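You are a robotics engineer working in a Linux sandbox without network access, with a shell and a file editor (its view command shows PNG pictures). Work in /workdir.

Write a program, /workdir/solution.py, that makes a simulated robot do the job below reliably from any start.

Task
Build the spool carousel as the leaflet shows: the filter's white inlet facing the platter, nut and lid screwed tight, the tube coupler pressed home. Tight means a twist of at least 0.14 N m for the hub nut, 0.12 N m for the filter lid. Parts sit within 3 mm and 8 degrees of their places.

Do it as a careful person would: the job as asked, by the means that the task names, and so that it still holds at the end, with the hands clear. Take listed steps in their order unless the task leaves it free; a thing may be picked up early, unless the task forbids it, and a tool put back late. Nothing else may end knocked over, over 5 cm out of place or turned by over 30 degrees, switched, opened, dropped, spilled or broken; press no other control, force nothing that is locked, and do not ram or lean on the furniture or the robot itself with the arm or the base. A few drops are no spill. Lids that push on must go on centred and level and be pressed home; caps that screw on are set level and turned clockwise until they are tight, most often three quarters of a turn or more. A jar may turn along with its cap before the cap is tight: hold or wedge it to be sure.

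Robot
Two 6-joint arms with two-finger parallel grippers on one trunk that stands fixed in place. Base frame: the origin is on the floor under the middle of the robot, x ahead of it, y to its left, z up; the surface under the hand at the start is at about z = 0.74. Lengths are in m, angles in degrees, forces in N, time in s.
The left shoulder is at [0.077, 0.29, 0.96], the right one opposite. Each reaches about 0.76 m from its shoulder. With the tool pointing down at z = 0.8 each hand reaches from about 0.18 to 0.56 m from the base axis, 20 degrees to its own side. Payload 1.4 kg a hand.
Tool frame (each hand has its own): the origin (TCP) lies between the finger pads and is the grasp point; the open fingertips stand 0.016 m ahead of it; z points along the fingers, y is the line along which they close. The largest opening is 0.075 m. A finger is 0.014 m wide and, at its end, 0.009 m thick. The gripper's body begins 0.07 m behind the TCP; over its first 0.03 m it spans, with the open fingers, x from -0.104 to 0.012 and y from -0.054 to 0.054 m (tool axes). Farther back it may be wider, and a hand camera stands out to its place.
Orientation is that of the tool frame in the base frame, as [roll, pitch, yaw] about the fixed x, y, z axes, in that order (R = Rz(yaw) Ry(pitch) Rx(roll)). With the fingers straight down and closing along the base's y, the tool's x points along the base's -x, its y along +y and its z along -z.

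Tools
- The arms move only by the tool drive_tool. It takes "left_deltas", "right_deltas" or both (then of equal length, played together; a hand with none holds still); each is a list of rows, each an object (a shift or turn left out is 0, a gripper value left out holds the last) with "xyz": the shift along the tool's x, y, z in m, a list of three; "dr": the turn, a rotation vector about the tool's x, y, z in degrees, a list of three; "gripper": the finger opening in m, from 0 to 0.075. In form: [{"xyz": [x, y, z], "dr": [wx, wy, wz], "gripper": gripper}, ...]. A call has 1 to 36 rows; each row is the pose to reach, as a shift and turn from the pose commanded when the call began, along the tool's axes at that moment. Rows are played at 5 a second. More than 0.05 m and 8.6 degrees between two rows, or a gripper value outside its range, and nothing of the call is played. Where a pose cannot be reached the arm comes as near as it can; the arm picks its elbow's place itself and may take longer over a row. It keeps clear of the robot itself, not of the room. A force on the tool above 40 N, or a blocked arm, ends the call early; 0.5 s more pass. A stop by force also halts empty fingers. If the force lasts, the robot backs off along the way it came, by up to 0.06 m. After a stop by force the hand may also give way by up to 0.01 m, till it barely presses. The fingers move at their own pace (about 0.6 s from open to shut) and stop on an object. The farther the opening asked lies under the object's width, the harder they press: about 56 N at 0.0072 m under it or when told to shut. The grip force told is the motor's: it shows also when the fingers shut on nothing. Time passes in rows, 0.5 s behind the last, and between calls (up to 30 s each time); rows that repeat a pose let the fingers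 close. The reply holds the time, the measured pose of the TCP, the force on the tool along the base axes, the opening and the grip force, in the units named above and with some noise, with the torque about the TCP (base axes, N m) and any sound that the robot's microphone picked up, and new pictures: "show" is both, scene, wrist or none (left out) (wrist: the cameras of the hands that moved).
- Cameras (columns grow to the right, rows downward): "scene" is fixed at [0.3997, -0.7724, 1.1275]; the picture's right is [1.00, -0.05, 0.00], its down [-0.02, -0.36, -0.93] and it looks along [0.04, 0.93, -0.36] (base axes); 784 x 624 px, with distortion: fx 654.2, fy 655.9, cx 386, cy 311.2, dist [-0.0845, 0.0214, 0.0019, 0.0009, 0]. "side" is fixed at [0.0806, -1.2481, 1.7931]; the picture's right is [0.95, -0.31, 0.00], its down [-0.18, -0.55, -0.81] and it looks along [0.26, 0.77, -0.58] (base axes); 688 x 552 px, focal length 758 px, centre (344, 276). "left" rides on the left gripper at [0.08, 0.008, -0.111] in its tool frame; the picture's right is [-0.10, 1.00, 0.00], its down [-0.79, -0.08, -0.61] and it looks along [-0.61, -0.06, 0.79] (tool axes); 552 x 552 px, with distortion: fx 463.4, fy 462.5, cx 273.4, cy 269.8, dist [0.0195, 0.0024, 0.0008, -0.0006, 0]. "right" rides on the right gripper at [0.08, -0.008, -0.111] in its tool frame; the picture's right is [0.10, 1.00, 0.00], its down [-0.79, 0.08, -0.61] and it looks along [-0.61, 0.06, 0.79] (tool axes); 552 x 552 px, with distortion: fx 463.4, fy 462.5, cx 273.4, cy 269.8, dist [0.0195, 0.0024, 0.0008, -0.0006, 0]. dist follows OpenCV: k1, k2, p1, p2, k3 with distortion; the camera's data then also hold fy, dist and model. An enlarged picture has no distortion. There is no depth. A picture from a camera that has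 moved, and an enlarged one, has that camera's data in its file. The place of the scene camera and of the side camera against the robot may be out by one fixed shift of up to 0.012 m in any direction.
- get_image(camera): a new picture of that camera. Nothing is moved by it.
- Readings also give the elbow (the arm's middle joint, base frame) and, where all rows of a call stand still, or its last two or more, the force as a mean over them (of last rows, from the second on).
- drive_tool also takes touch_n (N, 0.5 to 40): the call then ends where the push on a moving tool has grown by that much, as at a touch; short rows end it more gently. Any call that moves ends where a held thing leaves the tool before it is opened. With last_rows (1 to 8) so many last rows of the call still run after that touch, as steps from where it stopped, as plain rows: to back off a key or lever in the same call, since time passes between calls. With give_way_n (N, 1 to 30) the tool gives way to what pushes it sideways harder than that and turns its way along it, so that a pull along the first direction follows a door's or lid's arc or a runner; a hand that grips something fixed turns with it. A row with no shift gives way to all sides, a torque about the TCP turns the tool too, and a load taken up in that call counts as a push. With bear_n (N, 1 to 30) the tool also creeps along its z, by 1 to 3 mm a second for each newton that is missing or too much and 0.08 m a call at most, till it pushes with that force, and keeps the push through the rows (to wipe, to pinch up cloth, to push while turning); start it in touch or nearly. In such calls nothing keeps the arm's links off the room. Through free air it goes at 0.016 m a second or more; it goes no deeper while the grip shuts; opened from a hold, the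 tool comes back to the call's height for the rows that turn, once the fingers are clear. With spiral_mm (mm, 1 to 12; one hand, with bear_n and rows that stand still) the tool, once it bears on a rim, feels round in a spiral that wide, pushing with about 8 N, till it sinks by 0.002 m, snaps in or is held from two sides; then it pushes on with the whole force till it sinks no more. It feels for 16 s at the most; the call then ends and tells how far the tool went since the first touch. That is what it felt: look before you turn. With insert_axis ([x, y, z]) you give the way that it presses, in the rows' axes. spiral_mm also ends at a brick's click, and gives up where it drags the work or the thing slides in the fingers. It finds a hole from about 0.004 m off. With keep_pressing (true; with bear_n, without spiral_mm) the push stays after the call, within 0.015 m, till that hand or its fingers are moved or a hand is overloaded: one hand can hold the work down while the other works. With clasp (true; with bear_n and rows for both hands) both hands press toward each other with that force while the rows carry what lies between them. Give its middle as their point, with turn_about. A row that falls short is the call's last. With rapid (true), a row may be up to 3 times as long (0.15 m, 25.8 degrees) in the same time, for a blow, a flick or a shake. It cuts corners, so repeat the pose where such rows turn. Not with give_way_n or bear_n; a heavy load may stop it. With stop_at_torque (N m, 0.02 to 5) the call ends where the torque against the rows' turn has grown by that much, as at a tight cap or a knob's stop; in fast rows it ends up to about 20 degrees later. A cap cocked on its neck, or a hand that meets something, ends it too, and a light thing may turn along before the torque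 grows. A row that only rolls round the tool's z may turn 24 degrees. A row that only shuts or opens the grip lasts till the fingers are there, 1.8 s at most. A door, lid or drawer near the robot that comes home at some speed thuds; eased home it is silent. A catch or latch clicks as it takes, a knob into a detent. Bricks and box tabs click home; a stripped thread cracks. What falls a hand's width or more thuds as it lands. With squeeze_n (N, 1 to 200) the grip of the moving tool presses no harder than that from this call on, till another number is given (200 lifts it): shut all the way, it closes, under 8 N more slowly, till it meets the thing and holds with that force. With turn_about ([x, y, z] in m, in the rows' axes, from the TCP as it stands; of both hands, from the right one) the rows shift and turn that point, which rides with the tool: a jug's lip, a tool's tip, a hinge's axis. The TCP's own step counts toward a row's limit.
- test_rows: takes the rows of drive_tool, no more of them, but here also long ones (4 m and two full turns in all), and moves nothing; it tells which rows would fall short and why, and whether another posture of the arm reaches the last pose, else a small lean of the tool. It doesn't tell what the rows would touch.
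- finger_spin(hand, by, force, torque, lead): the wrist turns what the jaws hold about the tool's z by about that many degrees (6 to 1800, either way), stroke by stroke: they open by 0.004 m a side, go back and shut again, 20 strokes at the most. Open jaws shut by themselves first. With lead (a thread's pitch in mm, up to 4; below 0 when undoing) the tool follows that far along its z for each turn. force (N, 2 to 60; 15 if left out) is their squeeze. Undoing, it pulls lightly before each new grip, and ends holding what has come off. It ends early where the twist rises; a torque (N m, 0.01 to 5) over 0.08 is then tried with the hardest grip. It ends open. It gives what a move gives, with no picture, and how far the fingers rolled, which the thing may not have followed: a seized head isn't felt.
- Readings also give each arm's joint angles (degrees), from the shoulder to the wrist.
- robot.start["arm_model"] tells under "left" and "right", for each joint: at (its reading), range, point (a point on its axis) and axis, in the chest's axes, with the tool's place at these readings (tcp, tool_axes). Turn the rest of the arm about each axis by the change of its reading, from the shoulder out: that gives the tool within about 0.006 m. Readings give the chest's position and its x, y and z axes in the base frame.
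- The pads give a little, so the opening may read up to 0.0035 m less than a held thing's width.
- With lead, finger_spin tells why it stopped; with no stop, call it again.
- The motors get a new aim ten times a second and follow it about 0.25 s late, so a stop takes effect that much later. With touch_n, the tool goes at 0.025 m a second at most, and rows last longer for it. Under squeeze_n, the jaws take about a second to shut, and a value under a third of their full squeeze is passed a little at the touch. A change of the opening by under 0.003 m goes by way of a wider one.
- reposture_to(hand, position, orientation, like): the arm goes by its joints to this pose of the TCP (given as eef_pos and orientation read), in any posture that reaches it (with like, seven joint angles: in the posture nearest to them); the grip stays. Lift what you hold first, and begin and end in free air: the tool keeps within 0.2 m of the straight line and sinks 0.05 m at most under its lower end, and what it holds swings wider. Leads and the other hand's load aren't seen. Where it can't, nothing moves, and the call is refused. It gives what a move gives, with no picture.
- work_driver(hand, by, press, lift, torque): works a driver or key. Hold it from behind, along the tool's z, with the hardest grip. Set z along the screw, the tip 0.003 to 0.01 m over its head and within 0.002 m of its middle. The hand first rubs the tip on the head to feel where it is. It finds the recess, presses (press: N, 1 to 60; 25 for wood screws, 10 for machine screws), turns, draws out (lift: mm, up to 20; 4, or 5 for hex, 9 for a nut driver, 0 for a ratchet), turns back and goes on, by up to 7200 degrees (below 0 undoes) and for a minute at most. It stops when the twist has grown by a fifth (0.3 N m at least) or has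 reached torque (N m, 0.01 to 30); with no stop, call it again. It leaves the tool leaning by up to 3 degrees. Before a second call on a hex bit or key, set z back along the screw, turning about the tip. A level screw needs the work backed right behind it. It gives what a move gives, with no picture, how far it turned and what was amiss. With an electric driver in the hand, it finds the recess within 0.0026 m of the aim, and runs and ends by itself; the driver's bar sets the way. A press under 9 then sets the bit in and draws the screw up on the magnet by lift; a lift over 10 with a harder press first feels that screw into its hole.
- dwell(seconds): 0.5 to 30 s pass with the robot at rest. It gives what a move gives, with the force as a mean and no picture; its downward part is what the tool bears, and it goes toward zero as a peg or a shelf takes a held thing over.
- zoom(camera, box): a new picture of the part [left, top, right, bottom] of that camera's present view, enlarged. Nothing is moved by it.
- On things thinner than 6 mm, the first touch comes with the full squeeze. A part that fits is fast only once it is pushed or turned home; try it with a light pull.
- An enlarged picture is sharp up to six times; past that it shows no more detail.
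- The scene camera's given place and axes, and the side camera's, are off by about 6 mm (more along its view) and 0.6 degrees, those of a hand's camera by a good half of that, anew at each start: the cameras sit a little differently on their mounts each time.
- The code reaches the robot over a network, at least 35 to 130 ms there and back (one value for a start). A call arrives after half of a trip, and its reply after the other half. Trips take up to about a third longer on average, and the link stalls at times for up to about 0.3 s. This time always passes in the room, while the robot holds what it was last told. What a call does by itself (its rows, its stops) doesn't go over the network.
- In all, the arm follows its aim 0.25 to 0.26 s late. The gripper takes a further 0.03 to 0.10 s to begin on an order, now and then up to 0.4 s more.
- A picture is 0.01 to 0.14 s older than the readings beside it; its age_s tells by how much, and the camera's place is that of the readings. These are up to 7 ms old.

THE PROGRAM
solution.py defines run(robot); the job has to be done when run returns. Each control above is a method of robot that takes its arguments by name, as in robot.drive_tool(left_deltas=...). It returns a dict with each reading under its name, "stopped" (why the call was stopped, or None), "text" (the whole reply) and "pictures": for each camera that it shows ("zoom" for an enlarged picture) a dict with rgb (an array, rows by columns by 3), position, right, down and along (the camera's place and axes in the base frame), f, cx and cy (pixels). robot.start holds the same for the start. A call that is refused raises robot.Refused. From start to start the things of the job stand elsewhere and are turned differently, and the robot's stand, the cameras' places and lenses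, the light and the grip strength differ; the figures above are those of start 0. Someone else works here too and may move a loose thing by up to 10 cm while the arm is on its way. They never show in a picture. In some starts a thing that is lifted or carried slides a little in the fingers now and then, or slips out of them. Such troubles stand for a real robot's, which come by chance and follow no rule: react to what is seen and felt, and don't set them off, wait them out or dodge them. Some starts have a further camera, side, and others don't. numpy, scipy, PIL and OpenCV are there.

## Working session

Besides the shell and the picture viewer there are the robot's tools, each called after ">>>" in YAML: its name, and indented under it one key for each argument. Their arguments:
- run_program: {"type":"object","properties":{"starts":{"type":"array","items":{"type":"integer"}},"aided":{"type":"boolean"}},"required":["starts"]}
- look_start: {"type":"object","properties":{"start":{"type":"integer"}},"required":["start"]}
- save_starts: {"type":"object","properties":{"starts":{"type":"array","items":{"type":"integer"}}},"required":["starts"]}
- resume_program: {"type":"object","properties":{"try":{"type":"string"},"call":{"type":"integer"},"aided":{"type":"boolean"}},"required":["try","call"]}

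Start 0 reads:
t: 0.0
left_eef_pos: [0.3021, 0.1399, 0.9625]
left_orientation: [-179.5, 0.0, 179.9]
left_wrist_force: [-0.1, 0.6, 1.2]
left_torque: [-0.02, 0.0, 0.04]
left_grip_width: 0.0749
left_gripper_force: 0.0
left_joint angles: [29.0, 12.1, 0.0, 95.2, 72.5, 89.5, 28.9]
left_elbow: [0.1235, 0.2655, 1.218]
right_eef_pos: [0.3038, -0.1351, 1.0185]
right_orientation: [179.4, 0.0, -179.7]
right_wrist_force: [0.6, -0.5, 0.4]
right_torque: [0.01, 0.0, -0.03]
right_grip_width: 0.0751
right_gripper_force: 0.1
right_joint angles: [29.6, 13.5, 0.0, 80.6, 85.6, 89.5, 29.3]
right_elbow: [0.1325, -0.2594, 1.2167]
chest position: [0.0002, -0.0001, 0.96]
chest axes: [[1.0, 0.0, 0.0], [0.0, 1.0, 0.0], [0.0, 0.0, 1.0]]
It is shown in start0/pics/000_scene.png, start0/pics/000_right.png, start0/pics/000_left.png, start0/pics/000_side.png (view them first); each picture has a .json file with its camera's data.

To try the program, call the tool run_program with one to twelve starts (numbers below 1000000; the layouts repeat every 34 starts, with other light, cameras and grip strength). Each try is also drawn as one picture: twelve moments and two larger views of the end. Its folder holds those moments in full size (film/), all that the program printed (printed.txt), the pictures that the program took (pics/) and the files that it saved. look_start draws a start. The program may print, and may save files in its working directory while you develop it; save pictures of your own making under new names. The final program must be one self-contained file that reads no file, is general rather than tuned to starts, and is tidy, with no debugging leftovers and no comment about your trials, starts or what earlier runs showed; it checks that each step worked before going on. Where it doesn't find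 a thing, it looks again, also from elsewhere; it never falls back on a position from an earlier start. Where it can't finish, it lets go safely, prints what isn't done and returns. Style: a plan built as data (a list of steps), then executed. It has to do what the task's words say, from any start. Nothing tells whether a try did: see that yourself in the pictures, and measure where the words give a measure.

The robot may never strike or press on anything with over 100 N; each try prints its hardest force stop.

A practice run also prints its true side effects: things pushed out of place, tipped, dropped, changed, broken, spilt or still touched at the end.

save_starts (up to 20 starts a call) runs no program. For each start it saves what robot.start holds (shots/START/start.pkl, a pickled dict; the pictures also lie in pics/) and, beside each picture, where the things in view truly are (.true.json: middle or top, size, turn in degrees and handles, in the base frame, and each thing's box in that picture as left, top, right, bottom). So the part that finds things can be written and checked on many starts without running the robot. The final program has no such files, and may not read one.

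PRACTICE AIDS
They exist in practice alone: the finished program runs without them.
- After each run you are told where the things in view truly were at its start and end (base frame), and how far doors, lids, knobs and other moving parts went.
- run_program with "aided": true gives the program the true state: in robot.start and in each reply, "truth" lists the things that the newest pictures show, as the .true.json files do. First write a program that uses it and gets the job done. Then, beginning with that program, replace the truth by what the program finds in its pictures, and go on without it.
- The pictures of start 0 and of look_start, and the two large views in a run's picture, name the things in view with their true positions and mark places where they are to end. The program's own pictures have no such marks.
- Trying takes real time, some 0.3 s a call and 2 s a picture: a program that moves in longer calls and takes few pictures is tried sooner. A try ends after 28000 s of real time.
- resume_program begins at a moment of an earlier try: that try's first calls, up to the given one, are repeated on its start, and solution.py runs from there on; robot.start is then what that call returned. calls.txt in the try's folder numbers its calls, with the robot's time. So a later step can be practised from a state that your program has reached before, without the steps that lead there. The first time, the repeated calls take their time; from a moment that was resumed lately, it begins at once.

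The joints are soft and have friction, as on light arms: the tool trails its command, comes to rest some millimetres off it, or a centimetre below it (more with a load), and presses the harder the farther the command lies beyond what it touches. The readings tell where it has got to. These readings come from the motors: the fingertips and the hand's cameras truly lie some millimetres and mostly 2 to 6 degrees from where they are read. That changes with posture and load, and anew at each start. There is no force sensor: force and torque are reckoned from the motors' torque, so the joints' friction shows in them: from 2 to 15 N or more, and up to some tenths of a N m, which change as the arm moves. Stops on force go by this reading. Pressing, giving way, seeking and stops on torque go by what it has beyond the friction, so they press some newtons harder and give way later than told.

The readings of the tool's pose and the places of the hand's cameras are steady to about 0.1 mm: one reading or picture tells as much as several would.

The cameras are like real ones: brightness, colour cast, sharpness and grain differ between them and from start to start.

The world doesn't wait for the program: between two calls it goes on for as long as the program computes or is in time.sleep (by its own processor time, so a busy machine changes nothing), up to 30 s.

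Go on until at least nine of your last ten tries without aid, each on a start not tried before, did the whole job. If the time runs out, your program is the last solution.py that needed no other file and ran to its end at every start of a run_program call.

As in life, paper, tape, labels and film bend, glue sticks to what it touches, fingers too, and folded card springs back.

```bash
cd /workdir; ls -laR . | head -100; nproc; free -g; python3 -V; pip list 2>/dev/null | head -60
```

```text
.:
total 16
drwxr-xr-x  4 agent agent 4096 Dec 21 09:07 .
drwxr-xr-x 22 root  root  4096 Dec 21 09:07 ..
drwxr-xr-x  2 agent agent 4096 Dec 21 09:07 pics
drwxr-xr-x  3 agent agent 4096 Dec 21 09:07 start0

./pics:
total 8
drwxr-xr-x 2 agent agent 4096 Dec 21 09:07 .
drwxr-xr-x 4 agent agent 4096 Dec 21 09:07 ..

./start0:
total 12
drwxr-xr-x 3 agent agent 4096 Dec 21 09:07 .
drwxr-xr-x 4 agent agent 4096 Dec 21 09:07 ..
drwxr-xr-x 2 agent agent 4096 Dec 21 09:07 pics

./start0/pics:
total 1828
drwxr-xr-x 2 agent agent   4096 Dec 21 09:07 .
drwxr-xr-x 3 agent agent   4096 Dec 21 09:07 ..
-rw-r--r-- 1 agent agent    276 Jan  1  1970 000_left.json
-rw-r--r-- 1 agent agent 353034 Jan  1  1970 000_left.png
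-rw-r--r-- 1 agent agent    274 Jan  1  1970 000_right.json
-rw-r--r-- 1 agent agent 352428 Jan  1  1970 000_right.png
-rw-r--r-- 1 agent agent    277 Jan  1  1970 000_scene.json
-rw-r--r-- 1 agent agent 617649 Jan  1  1970 000_scene.png
-rw-r--r-- 1 agent agent    198 Jan  1  1970 000_side.json
-rw-r--r-- 1 agent agent 512308 Jan  1  1970 000_side.png
2
               total        used        free      shared  buff/cache   available
Mem:               3           0           3           0           0           3
Swap:              0           0           0
Python 3.13.15
```

View /workdir/start0/pics/000_scene.png

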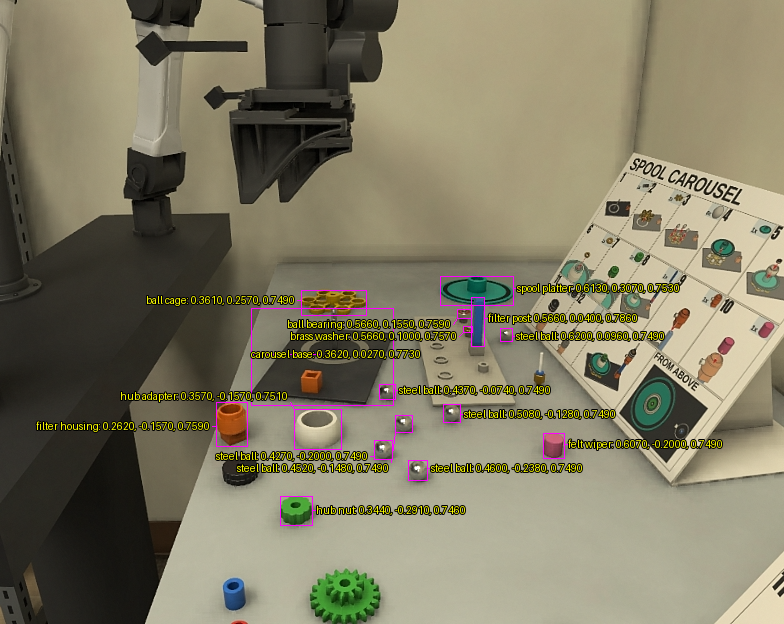

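View /workdir/start0/pics/000_right.png

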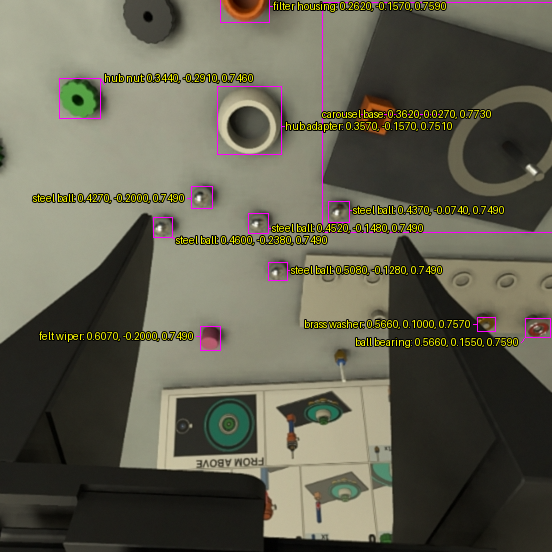

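View /workdir/start0/pics/000_left.png

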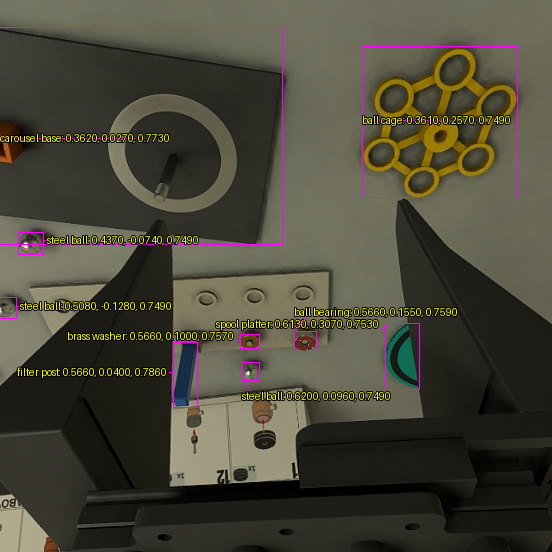

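View /workdir/start0/pics/000_side.png

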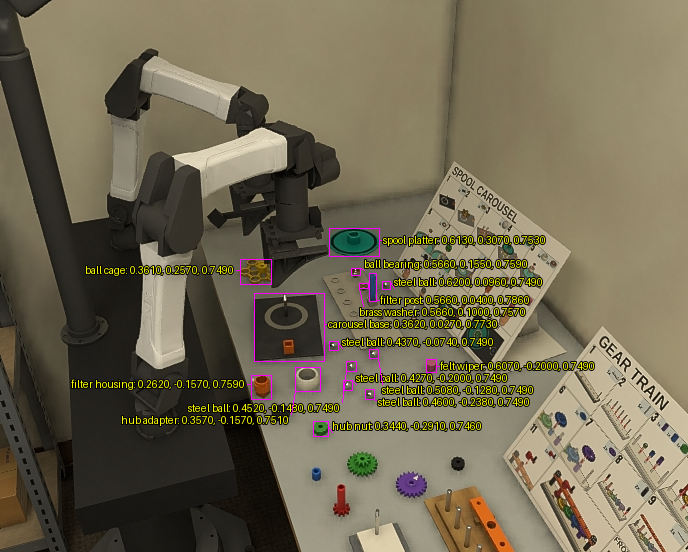

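>>> save_starts:
  starts: [0,1,2,3,4,5,6,7,8,9,10,11,12,13,14,15,16,17,18,19]

```text
shots/0: start.pkl, pics/000_scene.true.json, pics/000_right.true.json, pics/000_left.true.json, pics/000_side.true.json
shots/1: start.pkl, pics/000_scene.true.json, pics/000_right.true.json, pics/000_left.true.json, pics/000_side.true.json
shots/2: start.pkl, pics/000_scene.true.json, pics/000_right.true.json, pics/000_left.true.json, pics/000_side.true.json
shots/3: start.pkl, pics/000_scene.true.json, pics/000_right.true.json, pics/000_left.true.json, pics/000_side.true.json
shots/4: start.pkl, pics/000_scene.true.json, pics/000_right.true.json, pics/000_left.true.json, pics/000_side.true.json
shots/5: start.pkl, pics/000_scene.true.json, pics/000_right.true.json, pics/000_left.true.json, pics/000_side.true.json
shots/6: start.pkl, pics/000_scene.true.json, pics/000_right.true.json, pics/000_left.true.json, pics/000_side.true.json
shots/7: start.pkl, pics/000_scene.true.json, pics/000_right.true.json, pics/000_left.true.json, pics/000_side.true.json
shots/8: start.pkl, pics/000_scene.true.json, pics/000_right.true.json, pics/000_left.true.json, pics/000_side.true.json
shots/9: start.pkl, pics/000_scene.true.json, pics/000_right.true.json, pics/000_left.true.json, pics/000_side.true.json
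shots/10: start.pkl, pics/000_scene.true.json, pics/000_right.true.json, pics/000_left.true.json, pics/000_side.true.json
shots/11: start.pkl, pics/000_scene.true.json, pics/000_right.true.json, pics/000_left.true.json, pics/000_side.true.json
shots/12: start.pkl, pics/000_scene.true.json, pics/000_right.true.json, pics/000_left.true.json, pics/000_side.true.json
shots/13: start.pkl, pics/000_scene.true.json, pics/000_right.true.json, pics/000_left.true.json, pics/000_side.true.json
shots/14: start.pkl, pics/000_scene.true.json, pics/000_right.true.json, pics/000_left.true.json, pics/000_side.true.json
shots/15: start.pkl, pics/000_scene.true.json, pics/000_right.true.json, pics/000_left.true.json, pics/000_side.true.json
shots/16: start.pkl, pics/000_scene.true.json, pics/000_right.true.json, pics/000_left.true.json, pics/000_side.true.json
shots/17: start.pkl, pics/000_scene.true.json, pics/000_right.true.json, pics/000_left.true.json, pics/000_side.true.json
shots/18: start.pkl, pics/000_scene.true.json, pics/000_right.true.json, pics/000_left.true.json, pics/000_side.true.json
shots/19: start.pkl, pics/000_scene.true.json, pics/000_right.true.json, pics/000_left.true.json, pics/000_side.true.json
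```

```bash
cd /workdir; ls shots/0 shots/0/pics; cat shots/0/pics/000_scene.true.json; echo; python3 -c "
import pickle
s=pickle.load(open('shots/0/start.pkl','rb'))
for k,v in s.items():
    if k=='pictures':
        for c,p in v.items():
            print(c,{a:(b if a!='rgb' else b.shape) for a,b in p.items()})
    else: print(k,':',v)
"
```

```text
shots/0:
pics
start.pkl

shots/0/pics:
000_left.json
000_left.png
000_left.true.json
000_right.json
000_right.png
000_right.true.json
000_scene.json
000_scene.png
000_scene.true.json
000_side.json
000_side.png
000_side.true.json
{"time_s": 0.0, "things": [{"name": "carousel base", "centre": [0.362, 0.027, 0.773], "size": [0.212, 0.144, 0.067], "yaw": -102.0, "tilt": 0, "foot_top_z": [0.74, 0.807], "box": [251, 308, 393, 405]}, {"name": "ball cage", "centre": [0.361, 0.257, 0.749], "size": [0.111, 0.1, 0.018], "yaw": 53.0, "tilt": 0, "foot_top_z": [0.74, 0.757], "box": [301, 290, 366, 315]}, {"name": "steel ball", "centre": [0.437, -0.074, 0.749], "size": [0.019, 0.019, 0.019], "yaw": 51.0, "tilt": 85, "foot_top_z": [0.736, 0.763], "box": [379, 384, 395, 399]}, {"name": "steel ball", "centre": [0.62, 0.096, 0.749], "size": [0.019, 0.019, 0.019], "yaw": 14.0, "tilt": 0, "foot_top_z": [0.74, 0.759], "box": [500, 328, 512, 341]}, {"name": "steel ball", "centre": [0.427, -0.2, 0.749], "size": [0.019, 0.019, 0.019], "yaw": 163.0, "tilt": 0, "foot_top_z": [0.74, 0.759], "box": [374, 440, 392, 459]}, {"name": "steel ball", "centre": [0.508, -0.128, 0.749], "size": [0.019, 0.019, 0.019], "yaw": 3.0, "tilt": 0, "foot_top_z": [0.74, 0.759], "box": [443, 404, 460, 422]}, {"name": "steel ball", "centre": [0.46, -0.238, 0.749], "size": [0.019, 0.019, 0.019], "yaw": 173.0, "tilt": 0, "foot_top_z": [0.74, 0.759], "box": [408, 460, 427,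 480]}, {"name": "steel ball", "centre": [0.452, -0.148, 0.749], "size": [0.019, 0.019, 0.019], "yaw": 20.0, "tilt": 0, "foot_top_z": [0.74, 0.759], "box": [395, 415, 412, 432]}, {"name": "spool platter", "centre": [0.613, 0.307, 0.753], "size": [0.13, 0.13, 0.026], "yaw": 22.0, "tilt": 0, "foot_top_z": [0.74, 0.766], "box": [440, 276, 513, 305]}, {"name": "ball bearing", "centre": [0.566, 0.155, 0.759], "size": [0.022, 0.022, 0.007], "yaw": -90.0, "tilt": 0, "foot_top_z": [0.756, 0.763], "box": [457, 309, 471, 318]}, {"name": "hub adapter", "centre": [0.357, -0.157, 0.751], "size": [0.051, 0.051, 0.022], "yaw": -115.0, "tilt": 0, "foot_top_z": [0.74, 0.762], "box": [294, 409, 341, 449]}, {"name": "brass washer", "centre": [0.566, 0.1, 0.757], "size": [0.02, 0.02, 0.002], "yaw": -90.0, "tilt": 0, "foot_top_z": [0.756, 0.758], "box": [463, 326, 472, 332]}, {"name": "filter post", "centre": [0.566, 0.04, 0.786], "size": [0.012, 0.012, 0.08], "yaw": -90.0, "tilt": 0, "foot_top_z": [0.746, 0.826], "box": [471, 297, 484, 346]}, {"name": "filter housing", "centre": [0.262, -0.157, 0.759], "size": [0.04, 0.032, 0.038], "yaw": -51.0, "tilt": 0, "foot_top_z": [0.74, 0.778], "box": [216, 402, 247, 446]}, {"name": "felt wiper", "centre": [0.607, -0.2, 0.749], "size": [0.02, 0.02, 0.019], "yaw": -146.0, "tilt": 0, "foot_top_z": [0.74, 0.759], "box": [543, 433, 564, 458]}, {"name": "hub nut", "centre": [0.344, -0.291, 0.746], "size": [0.028, 0.028, 0.012], "yaw": -155.0, "tilt": 0, "foot_top_z": [0.74, 0.752], "box": [280, 496, 312, 525]}]}
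stopped : None
text : t: 0.0
left_eef_pos: [0.3021, 0.1399, 0.9625]
left_orientation: [-179.5, 0.0, 179.9]
left_wrist_force: [-0.1, 0.6, 1.2]
left_torque: [-0.02, 0.0, 0.04]
left_grip_width: 0.0749
left_gripper_force: 0.0
left_joint angles: [29.0, 12.1, 0.0, 95.2, 72.5, 89.5, 28.9]
left_elbow: [0.1235, 0.2655, 1.218]
right_eef_pos: [0.3038, -0.1351, 1.0185]
right_orientation: [179.4, 0.0, -179.7]
right_wrist_force: [0.6, -0.5, 0.4]
right_torque: [0.01, 0.0, -0.03]
right_grip_width: 0.0751
right_gripper_force: 0.1
right_joint angles: [29.6, 13.5, 0.0, 80.6, 85.6, 89.5, 29.3]
right_elbow: [0.1325, -0.2594, 1.2167]
chest position: [0.0002, -0.0001, 0.96]
chest axes: [[1.0, 0.0, 0.0], [0.0, 1.0, 0.0], [0.0, 0.0, 1.0]]
t : 0.0
left_eef_pos : [0.3021, 0.1399, 0.9625]
left_orientation : [-179.5, 0.0, 179.9]
left_wrist_force : [-0.1, 0.6, 1.2]
left_torque : [-0.02, 0.0, 0.04]
left_grip_width : 0.0749
left_gripper_force : 0.0
left_joint angles : [29.0, 12.1, 0.0, 95.2, 72.5, 89.5, 28.9]
left_elbow : [0.1235, 0.2655, 1.218]
right_eef_pos : [0.3038, -0.1351, 1.0185]
right_orientation : [179.4, 0.0, -179.7]
right_wrist_force : [0.6, -0.5, 0.4]
right_torque : [0.01, 0.0, -0.03]
right_grip_width : 0.0751
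right_gripper_force : 0.1
right_joint angles : [29.6, 13.5, 0.0, 80.6, 85.6, 89.5, 29.3]
right_elbow : [0.1325, -0.2594, 1.2167]
chest position : [0.0002, -0.0001, 0.96]
chest axes : [[1.0, 0.0, 0.0], [0.0, 1.0, 0.0], [0.0, 0.0, 1.0]]
scene {'position': array([ 0.3997, -0.7724,  1.1275]), 'right': array([ 0.9989, -0.0467,  0.    ]), 'down': array([-0.0169, -0.3613, -0.9323]), 'along': array([ 0.0436,  0.9313, -0.3617]), 'f': 654.2, 'cx': 386.0, 'cy': 311.2, 'fy': 655.9, 'dist': array([-0.0845,  0.0214,  0.0019,  0.0009,  0.    ]), 'model': 'radial', 'age_s': 0.087, 'rgb': (624, 784, 3)}
right {'position': array([ 0.2238, -0.1446,  1.1291]), 'right': array([-0.102 ,  0.9948,  0.0098]), 'down': array([0.7866, 0.0747, 0.6131]), 'along': array([ 0.6091,  0.0702, -0.79  ]), 'f': 463.4, 'cx': 273.4, 'cy': 269.8, 'fy': 462.5, 'dist': array([ 0.0195,  0.0024,  0.0008, -0.0006,  0.    ]), 'model': 'radial', 'age_s': 0.046, 'rgb': (552, 552, 3)}
left {'position': array([0.2218, 0.1495, 1.073 ]), 'right': array([ 0.1001,  0.9949, -0.0094]), 'down': array([ 0.7867, -0.0733,  0.613 ]), 'along': array([ 0.6092, -0.0687, -0.7901]), 'f': 463.4, 'cx': 273.4, 'cy': 269.8, 'fy': 462.5, 'dist': array([ 0.0195,  0.0024,  0.0008, -0.0006,  0.    ]), 'model': 'radial', 'age_s': 0.048, 'rgb': (552, 552, 3)}
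side {'position': array([ 0.0806, -1.2481,  1.7931]), 'right': array([ 0.9495, -0.3139,  0.    ]), 'down': array([-0.1819, -0.5502, -0.815 ]), 'along': array([ 0.2558,  0.7738, -0.5795]), 'f': 758.3, 'cx': 344.0, 'cy': 276.0, 'age_s': 0.093, 'rgb': (552, 688, 3)}
arm_model : {'left': {'at': [29.01, 12.08, 0.0, 95.17, 72.5, 89.54, 28.9], 'range': [[-148.0, 173.0], [-88.0, 118.0], [0.0, 0.0], [2.0, 175.0], [-88.0, 88.0], [2.0, 178.0], [-118.0, 118.0]], 'point': [[0.06, 0.3, -0.0409], [0.0775, 0.2903, 0.0], [0.0775, 0.2903, 0.0], [0.1258, 0.2635, 0.2582], [0.346, 0.1414, 0.2428], [0.3808, 0.1221, 0.169], [0.3463, 0.1409, 0.1335]], 'axis': [[0.0, 0.0, -1.0], [0.485, 0.8745, 0.0], [0.0, 0.0, 0.0], [0.485, 0.8745, 0.0], [0.485, 0.8745, 0.0], [0.8745, -0.485, 0.0043], [0.0002, 0.0091, 1.0]], 'slides': [False, False, False, False, False, False, False], 'tcp': [0.3022, 0.1398, 0.0025], 'tool_axes': [[-1.0, 0.0019, 0.0001], [0.0019, 1.0, -0.0091], [-0.0002, -0.0091, -1.0]]}, 'right': {'at': [29.58, 13.52, 0.0, 80.63, 85.57, 89.48, 29.29], 'range': [[-148.0, 173.0], [-88.0, 118.0], [0.0, 0.0], [2.0, 175.0], [-88.0, 88.0], [2.0, 178.0], [-118.0, 118.0]], 'point': [[0.06, -0.3, -0.0409], [0.0774, -0.2901, 0.0], [0.0774, -0.2901, 0.0], [0.131, -0.2597, 0.2567], [0.3473, -0.1369, 0.2988], [0.382, -0.1172, 0.225], [0.3477, -0.1364, 0.1895]], 'axis': [[0.0, 0.0, 1.0], [-0.4936, 0.8697, 0.0], [0.0, 0.0, 0.0], [-0.4936, 0.8697, 0.0], [-0.4936, 0.8697, 0.0], [-0.8697, -0.4936, -0.0051], [-0.0001, 0.0104, -0.9999]], 'slides': [False, False, False, False, False, False, False], 'tcp': [0.3037, -0.1352, 0.0585], 'tool_axes': [[-1.0, -0.005, 0.0], [-0.005, 0.9999, 0.0104], [-0.0001, 0.0104, -0.9999]]}}
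```

>>> save_starts:
  starts: [20,21,22,23,24,25,26,27,28,29,30,31,32,33]

```text
shots/20: start.pkl, pics/000_scene.true.json, pics/000_right.true.json, pics/000_left.true.json, pics/000_side.true.json
shots/21: start.pkl, pics/000_scene.true.json, pics/000_right.true.json, pics/000_left.true.json, pics/000_side.true.json
shots/22: start.pkl, pics/000_scene.true.json, pics/000_right.true.json, pics/000_left.true.json, pics/000_side.true.json
shots/23: start.pkl, pics/000_scene.true.json, pics/000_right.true.json, pics/000_left.true.json, pics/000_side.true.json
shots/24: start.pkl, pics/000_scene.true.json, pics/000_right.true.json, pics/000_left.true.json, pics/000_side.true.json
shots/25: start.pkl, pics/000_scene.true.json, pics/000_right.true.json, pics/000_left.true.json, pics/000_side.true.json
shots/26: start.pkl, pics/000_scene.true.json, pics/000_right.true.json, pics/000_left.true.json, pics/000_side.true.json
shots/27: start.pkl, pics/000_scene.true.json, pics/000_right.true.json, pics/000_left.true.json, pics/000_side.true.json
shots/28: start.pkl, pics/000_scene.true.json, pics/000_right.true.json, pics/000_left.true.json, pics/000_side.true.json
shots/29: start.pkl, pics/000_scene.true.json, pics/000_right.true.json, pics/000_left.true.json, pics/000_side.true.json
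shots/30: start.pkl, pics/000_scene.true.json, pics/000_right.true.json, pics/000_left.true.json, pics/000_side.true.json
shots/31: start.pkl, pics/000_scene.true.json, pics/000_right.true.json, pics/000_left.true.json, pics/000_side.true.json
shots/32: start.pkl, pics/000_scene.true.json, pics/000_right.true.json, pics/000_left.true.json, pics/000_side.true.json
shots/33: start.pkl, pics/000_scene.true.json, pics/000_right.true.json, pics/000_left.true.json, pics/000_side.true.json
```

```bash
cd /workdir; mkdir -p tmp; cat > tmp/montage.py <<'E'
import sys, cv2, numpy as np
def montage(paths, out, cols, scale=1.0, labels=None):
    ims=[]
    for i,p in enumerate(paths):
        im=cv2.imread(p) if isinstance(p,str) else p
        if im is None: continue
        im=cv2.resize(im,None,fx=scale,fy=scale,interpolation=cv2.INTER_AREA if scale<1 else cv2.INTER_CUBIC)
        if labels: cv2.putText(im,str(labels[i]),(5,20),cv2.FONT_HERSHEY_SIMPLEX,0.6,(0,0,255),2)
        ims.append(im)
    h=max(i.shape[0] for i in ims); w=max(i.shape[1] for i in ims)
    rows=(len(ims)+cols-1)//cols
    M=np.zeros((rows*h,cols*w,3),np.uint8)
    for k,im in enumerate(ims):
        M[(k//cols)*h:(k//cols)*h+im.shape[0],(k%cols)*w:(k%cols)*w+im.shape[1]]=im
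    cv2.imwrite(out,M)
E
cd tmp; python3 -c "
from montage import *
for a in (0,):
  montage([f'../shots/{i}/pics/000_scene.png' for i in range(0,6)],'m0.png',2,1.0,list(range(0,6)))
"
python3 - <<'E'
import json,pickle
for i in range(34):
    s=pickle.load(open(f'/workdir/shots/{i}/start.pkl','rb'))
    print(i,list(s['pictures']), s['pictures']['scene']['position'], s['pictures']['scene']['along'], s['pictures']['scene']['f'],s['pictures']['scene']['rgb'].shape, s['pictures']['left']['f'],s['pictures']['left']['rgb'].shape, s['left_eef_pos'], s['right_eef_pos'], s['chest position'])
E
```

```text
0 ['scene', 'right', 'left', 'side'] [ 0.3997 -0.7724  1.1275] [ 0.0436  0.9313 -0.3617] 654.2 (624, 784, 3) 463.4 (552, 552, 3) [0.3021, 0.1399, 0.9625] [0.3038, -0.1351, 1.0185] [0.0002, -0.0001, 0.96]
1 ['scene', 'right', 'left', 'side'] [ 5.0000e-04 -6.5140e-01  1.1344e+00] [ 0.4856  0.801  -0.3501] 704.9 (624, 784, 3) 463.4 (552, 552, 3) [0.3461, 0.1924, 0.9625] [0.3016, -0.1418, 1.0177] [-0.0, 0.0, 0.96]
2 ['scene', 'right', 'left', 'side'] [ 0.8077 -0.7922  1.1825] [-0.4964  0.7942 -0.3504] 666.6 (624, 784, 3) 463.4 (552, 552, 3) [0.2994, 0.1468, 0.9639] [0.2796, -0.4425, 0.9955] [0.0, -0.0001, 0.9599]
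3 ['scene', 'right', 'left', 'side'] [ 0.7761 -0.7094  1.2752] [-0.4016  0.8092 -0.429 ] 771.7 (624, 784, 3) 463.4 (552, 552, 3) [0.3519, 0.2552, 0.9635] [0.2894, -0.4168, 0.9607] [0.0, 0.0, 0.9599]
4 ['scene', 'right', 'left', 'side'] [ 0.7723 -0.7453  1.2468] [-0.3518  0.8441 -0.4046] 771.7 (624, 784, 3) 463.4 (552, 552, 3) [0.3182, 0.2328, 1.0021] [0.2965, -0.4092, 0.9582] [-0.0, -0.0001, 0.96]
5 ['scene', 'right', 'left', 'side'] [ 0.148  -0.6889  1.0504] [ 0.2961  0.9174 -0.2659] 763.0 (624, 784, 3) 463.4 (552, 552, 3) [0.3307, 0.2162, 0.996] [0.2704, -0.0427, 0.9989] [0.0001, 0.0, 0.9601]
6 ['scene', 'right', 'left', 'side'] [-0.0082 -0.7787  1.0504] [ 0.4001  0.8956 -0.1946] 770.6 (624, 784, 3) 463.4 (552, 552, 3) [0.3447, 0.2887, 0.9612] [0.3021, -0.392, 0.9608] [-0.0, -0.0001, 0.96]
7 ['scene', 'right', 'left', 'side'] [ 0.1305 -0.7275  1.1754] [ 0.3372  0.8548 -0.3945] 771.7 (624, 784, 3) 463.4 (552, 552, 3) [0.2995, 0.1502, 0.994] [0.2659, -0.0649, 0.962] [0.0001, -0.0001, 0.96]
8 ['scene', 'right', 'left', 'side'] [-0.0216 -0.7328  1.2536] [ 0.4057  0.8249 -0.3937] 771.7 (624, 784, 3) 463.4 (552, 552, 3) [0.3018, 0.2562, 1.0275] [0.2917, -0.4177, 1.003] [-0.0, -0.0001, 0.9601]
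9 ['scene', 'right', 'left', 'side'] [ 0.012  -0.6682  1.159 ] [ 0.4318  0.8131 -0.3903] 697.8 (624, 784, 3) 463.4 (552, 552, 3) [0.3557, 0.2252, 0.9624] [0.305, -0.1289, 0.9626] [0.0, -0.0001, 0.96]
10 ['scene', 'right', 'left', 'side'] [ 0.1691 -0.7233  1.0518] [ 0.2777  0.9251 -0.259 ] 771.7 (624, 784, 3) 463.4 (552, 552, 3) [0.3416, 0.2485, 1.0146] [0.2691, -0.0503, 0.9624] [0.0, 0.0, 0.9599]
11 ['scene', 'right', 'left', 'side'] [-0.006  -0.7835  1.0946] [ 0.4153  0.8687 -0.2702] 644.8 (624, 784, 3) 463.4 (552, 552, 3) [0.3713, 0.2198, 0.9636] [0.3034, -0.1373, 0.9632] [-0.0, 0.0001, 0.96]
12 ['scene', 'right', 'left', 'side'] [-0.1229 -0.6819  1.2409] [ 0.475   0.7272 -0.4955] 676.4 (624, 784, 3) 463.4 (552, 552, 3) [0.2926, 0.1591, 0.9892] [0.2595, -0.0885, 1.0127] [-0.0002, 0.0002, 0.9599]
13 ['scene', 'right', 'left', 'side'] [-0.0498 -0.7377  1.2755] [ 0.4387  0.7755 -0.454 ] 771.7 (624, 784, 3) 463.4 (552, 552, 3) [0.3265, 0.2233, 1.0094] [0.2778, -0.4415, 1.0166] [0.0002, -0.0001, 0.96]
14 ['scene', 'right', 'left', 'side'] [ 0.0937 -0.6448  1.1233] [ 0.4628  0.8207 -0.3352] 718.1 (624, 784, 3) 463.4 (552, 552, 3) [0.3359, 0.2087, 0.9626] [0.3187, -0.1019, 0.9629] [-0.0001, -0.0, 0.9603]
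15 ['scene', 'right', 'left', 'side'] [ 0.5218 -0.8266  1.1769] [-0.0024  0.9334 -0.3588] 771.7 (624, 784, 3) 463.4 (552, 552, 3) [0.3136, 0.24, 0.9625] [0.2928, -0.4113, 0.9599] [-0.0, -0.0001, 0.9599]
16 ['scene', 'right', 'left', 'side'] [ 0.1499 -1.0854  1.1452] [ 0.1502  0.9604 -0.2346] 771.7 (624, 784, 3) 463.4 (552, 552, 3) [0.301, 0.1454, 0.9947] [0.2667, -0.0628, 0.9636] [-0.0, -0.0, 0.9599]
17 ['scene', 'right', 'left', 'side'] [ 0.0698 -0.7603  1.0641] [ 0.498   0.8165 -0.2921] 752.5 (624, 784, 3) 463.4 (552, 552, 3) [0.3178, 0.1041, 0.963] [0.2968, -0.1543, 0.9931] [-0.0001, -0.0001, 0.9599]
18 ['scene', 'right', 'left', 'side'] [ 0.7367 -0.7888  1.1606] [-0.2897  0.8976 -0.3322] 771.7 (624, 784, 3) 463.4 (552, 552, 3) [0.2963, 0.2595, 0.9619] [0.2946, -0.4102, 0.9885] [0.0, -0.0001, 0.9599]
19 ['scene', 'right', 'left', 'side'] [-0.0445 -0.6166  1.1493] [ 0.5304  0.7743 -0.3452] 740.5 (624, 784, 3) 463.4 (552, 552, 3) [0.3105, 0.2441, 0.9626] [0.317, -0.104, 0.9635] [-0.0, 0.0002, 0.9601]
20 ['scene', 'right', 'left', 'side'] [ 0.4389 -0.8814  1.1547] [ 0.1048  0.9417 -0.3196] 771.7 (624, 784, 3) 463.4 (552, 552, 3) [0.3209, 0.2322, 0.962] [0.2812, -0.4342, 0.9921] [-0.0001, 0.0, 0.9601]
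21 ['scene', 'right', 'left', 'side'] [ 0.3503 -0.7636  1.1415] [ 0.0543  0.9258 -0.3742] 684.2 (624, 784, 3) 463.4 (552, 552, 3) [0.2572, 0.0877, 1.0242] [0.3026, -0.1406, 0.963] [-0.0001, -0.0, 0.9597]
22 ['scene', 'right', 'left', 'side'] [ 0.0099 -0.6496  1.1414] [ 0.5972  0.7322 -0.3275] 771.7 (624, 784, 3) 463.4 (552, 552, 3) [0.3366, 0.2061, 0.963] [0.3062, -0.1268, 0.9624] [0.0001, -0.0001, 0.9599]
23 ['scene', 'right', 'left', 'side'] [-0.115  -0.7059  1.1916] [ 0.5338  0.7752 -0.3377] 771.7 (624, 784, 3) 463.4 (552, 552, 3) [0.2741, 0.2852, 0.9993] [0.3074, -0.3774, 0.9807] [0.0, -0.0001, 0.9601]
24 ['scene', 'right', 'left', 'side'] [ 0.0286 -0.713   1.1619] [ 0.332   0.8565 -0.3952] 676.0 (624, 784, 3) 463.4 (552, 552, 3) [0.311, 0.2449, 1.0297] [0.2693, -0.0521, 0.9629] [0.0001, 0.0002, 0.9601]
25 ['scene', 'right', 'left', 'side'] [-0.0316 -0.7193  1.1732] [ 0.4112  0.8518 -0.3245] 771.7 (624, 784, 3) 463.4 (552, 552, 3) [0.2742, 0.3211, 1.0124] [0.3093, -0.3757, 0.9589] [-0.0001, 0.0001, 0.9601]
26 ['scene', 'right', 'left', 'side'] [ 0.4731 -0.8639  1.1656] [-0.1091  0.9362 -0.3341] 771.7 (624, 784, 3) 463.4 (552, 552, 3) [0.2906, 0.1671, 1.0115] [0.2815, -0.4355, 0.9626] [-0.0002, -0.0001, 0.9599]
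27 ['scene', 'right', 'left', 'side'] [ 0.5714 -0.8041  1.139 ] [-0.3148  0.8812 -0.3526] 706.1 (624, 784, 3) 463.4 (552, 552, 3) [0.2653, 0.0702, 1.017] [0.3326, -0.2147, 0.9633] [0.0, 0.0, 0.9599]
28 ['scene', 'right', 'left', 'side'] [ 0.3033 -0.8     1.0533] [ 0.1267  0.9597 -0.2509] 743.8 (624, 784, 3) 463.4 (552, 552, 3) [0.307, 0.1299, 1.0012] [0.3084, -0.1252, 0.9631] [-0.0, -0.0, 0.96]
29 ['scene', 'right', 'left', 'side'] [ 0.5004 -0.8136  1.1849] [-0.0265  0.9392 -0.3423] 771.7 (624, 784, 3) 463.4 (552, 552, 3) [0.293, 0.2659, 1.0152] [0.2984, -0.3999, 0.9593] [-0.0002, 0.0001, 0.9599]
30 ['scene', 'right', 'left', 'side'] [ 0.5964 -0.804   1.2344] [-0.1506  0.9129 -0.3795] 771.7 (624, 784, 3) 463.4 (552, 552, 3) [0.3089, 0.2441, 0.9614] [0.2936, -0.4145, 0.9614] [-0.0, -0.0, 0.9599]
31 ['scene', 'right', 'left', 'side'] [ 0.1367 -0.752   1.1212] [ 0.2396  0.9038 -0.3545] 657.9 (624, 784, 3) 463.4 (552, 552, 3) [0.3154, 0.237, 0.9622] [0.264, -0.0655, 0.9631] [-0.0, -0.0, 0.9601]
32 ['scene', 'right', 'left', 'side'] [ 0.2713 -0.7206  1.0959] [ 0.0945  0.9544 -0.2833] 761.3 (624, 784, 3) 463.4 (552, 552, 3) [0.3479, 0.186, 0.964] [0.3221, -0.0828, 0.9637] [0.0, -0.0, 0.9599]
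33 ['scene', 'right', 'left', 'side'] [ 0.2563 -0.6816  1.1152] [ 0.1787  0.9228 -0.3414] 715.7 (624, 784, 3) 463.4 (552, 552, 3) [0.3447, 0.1945, 0.9624] [0.3231, -0.0878, 0.9631] [-0.0, 0.0002, 0.9601]
```

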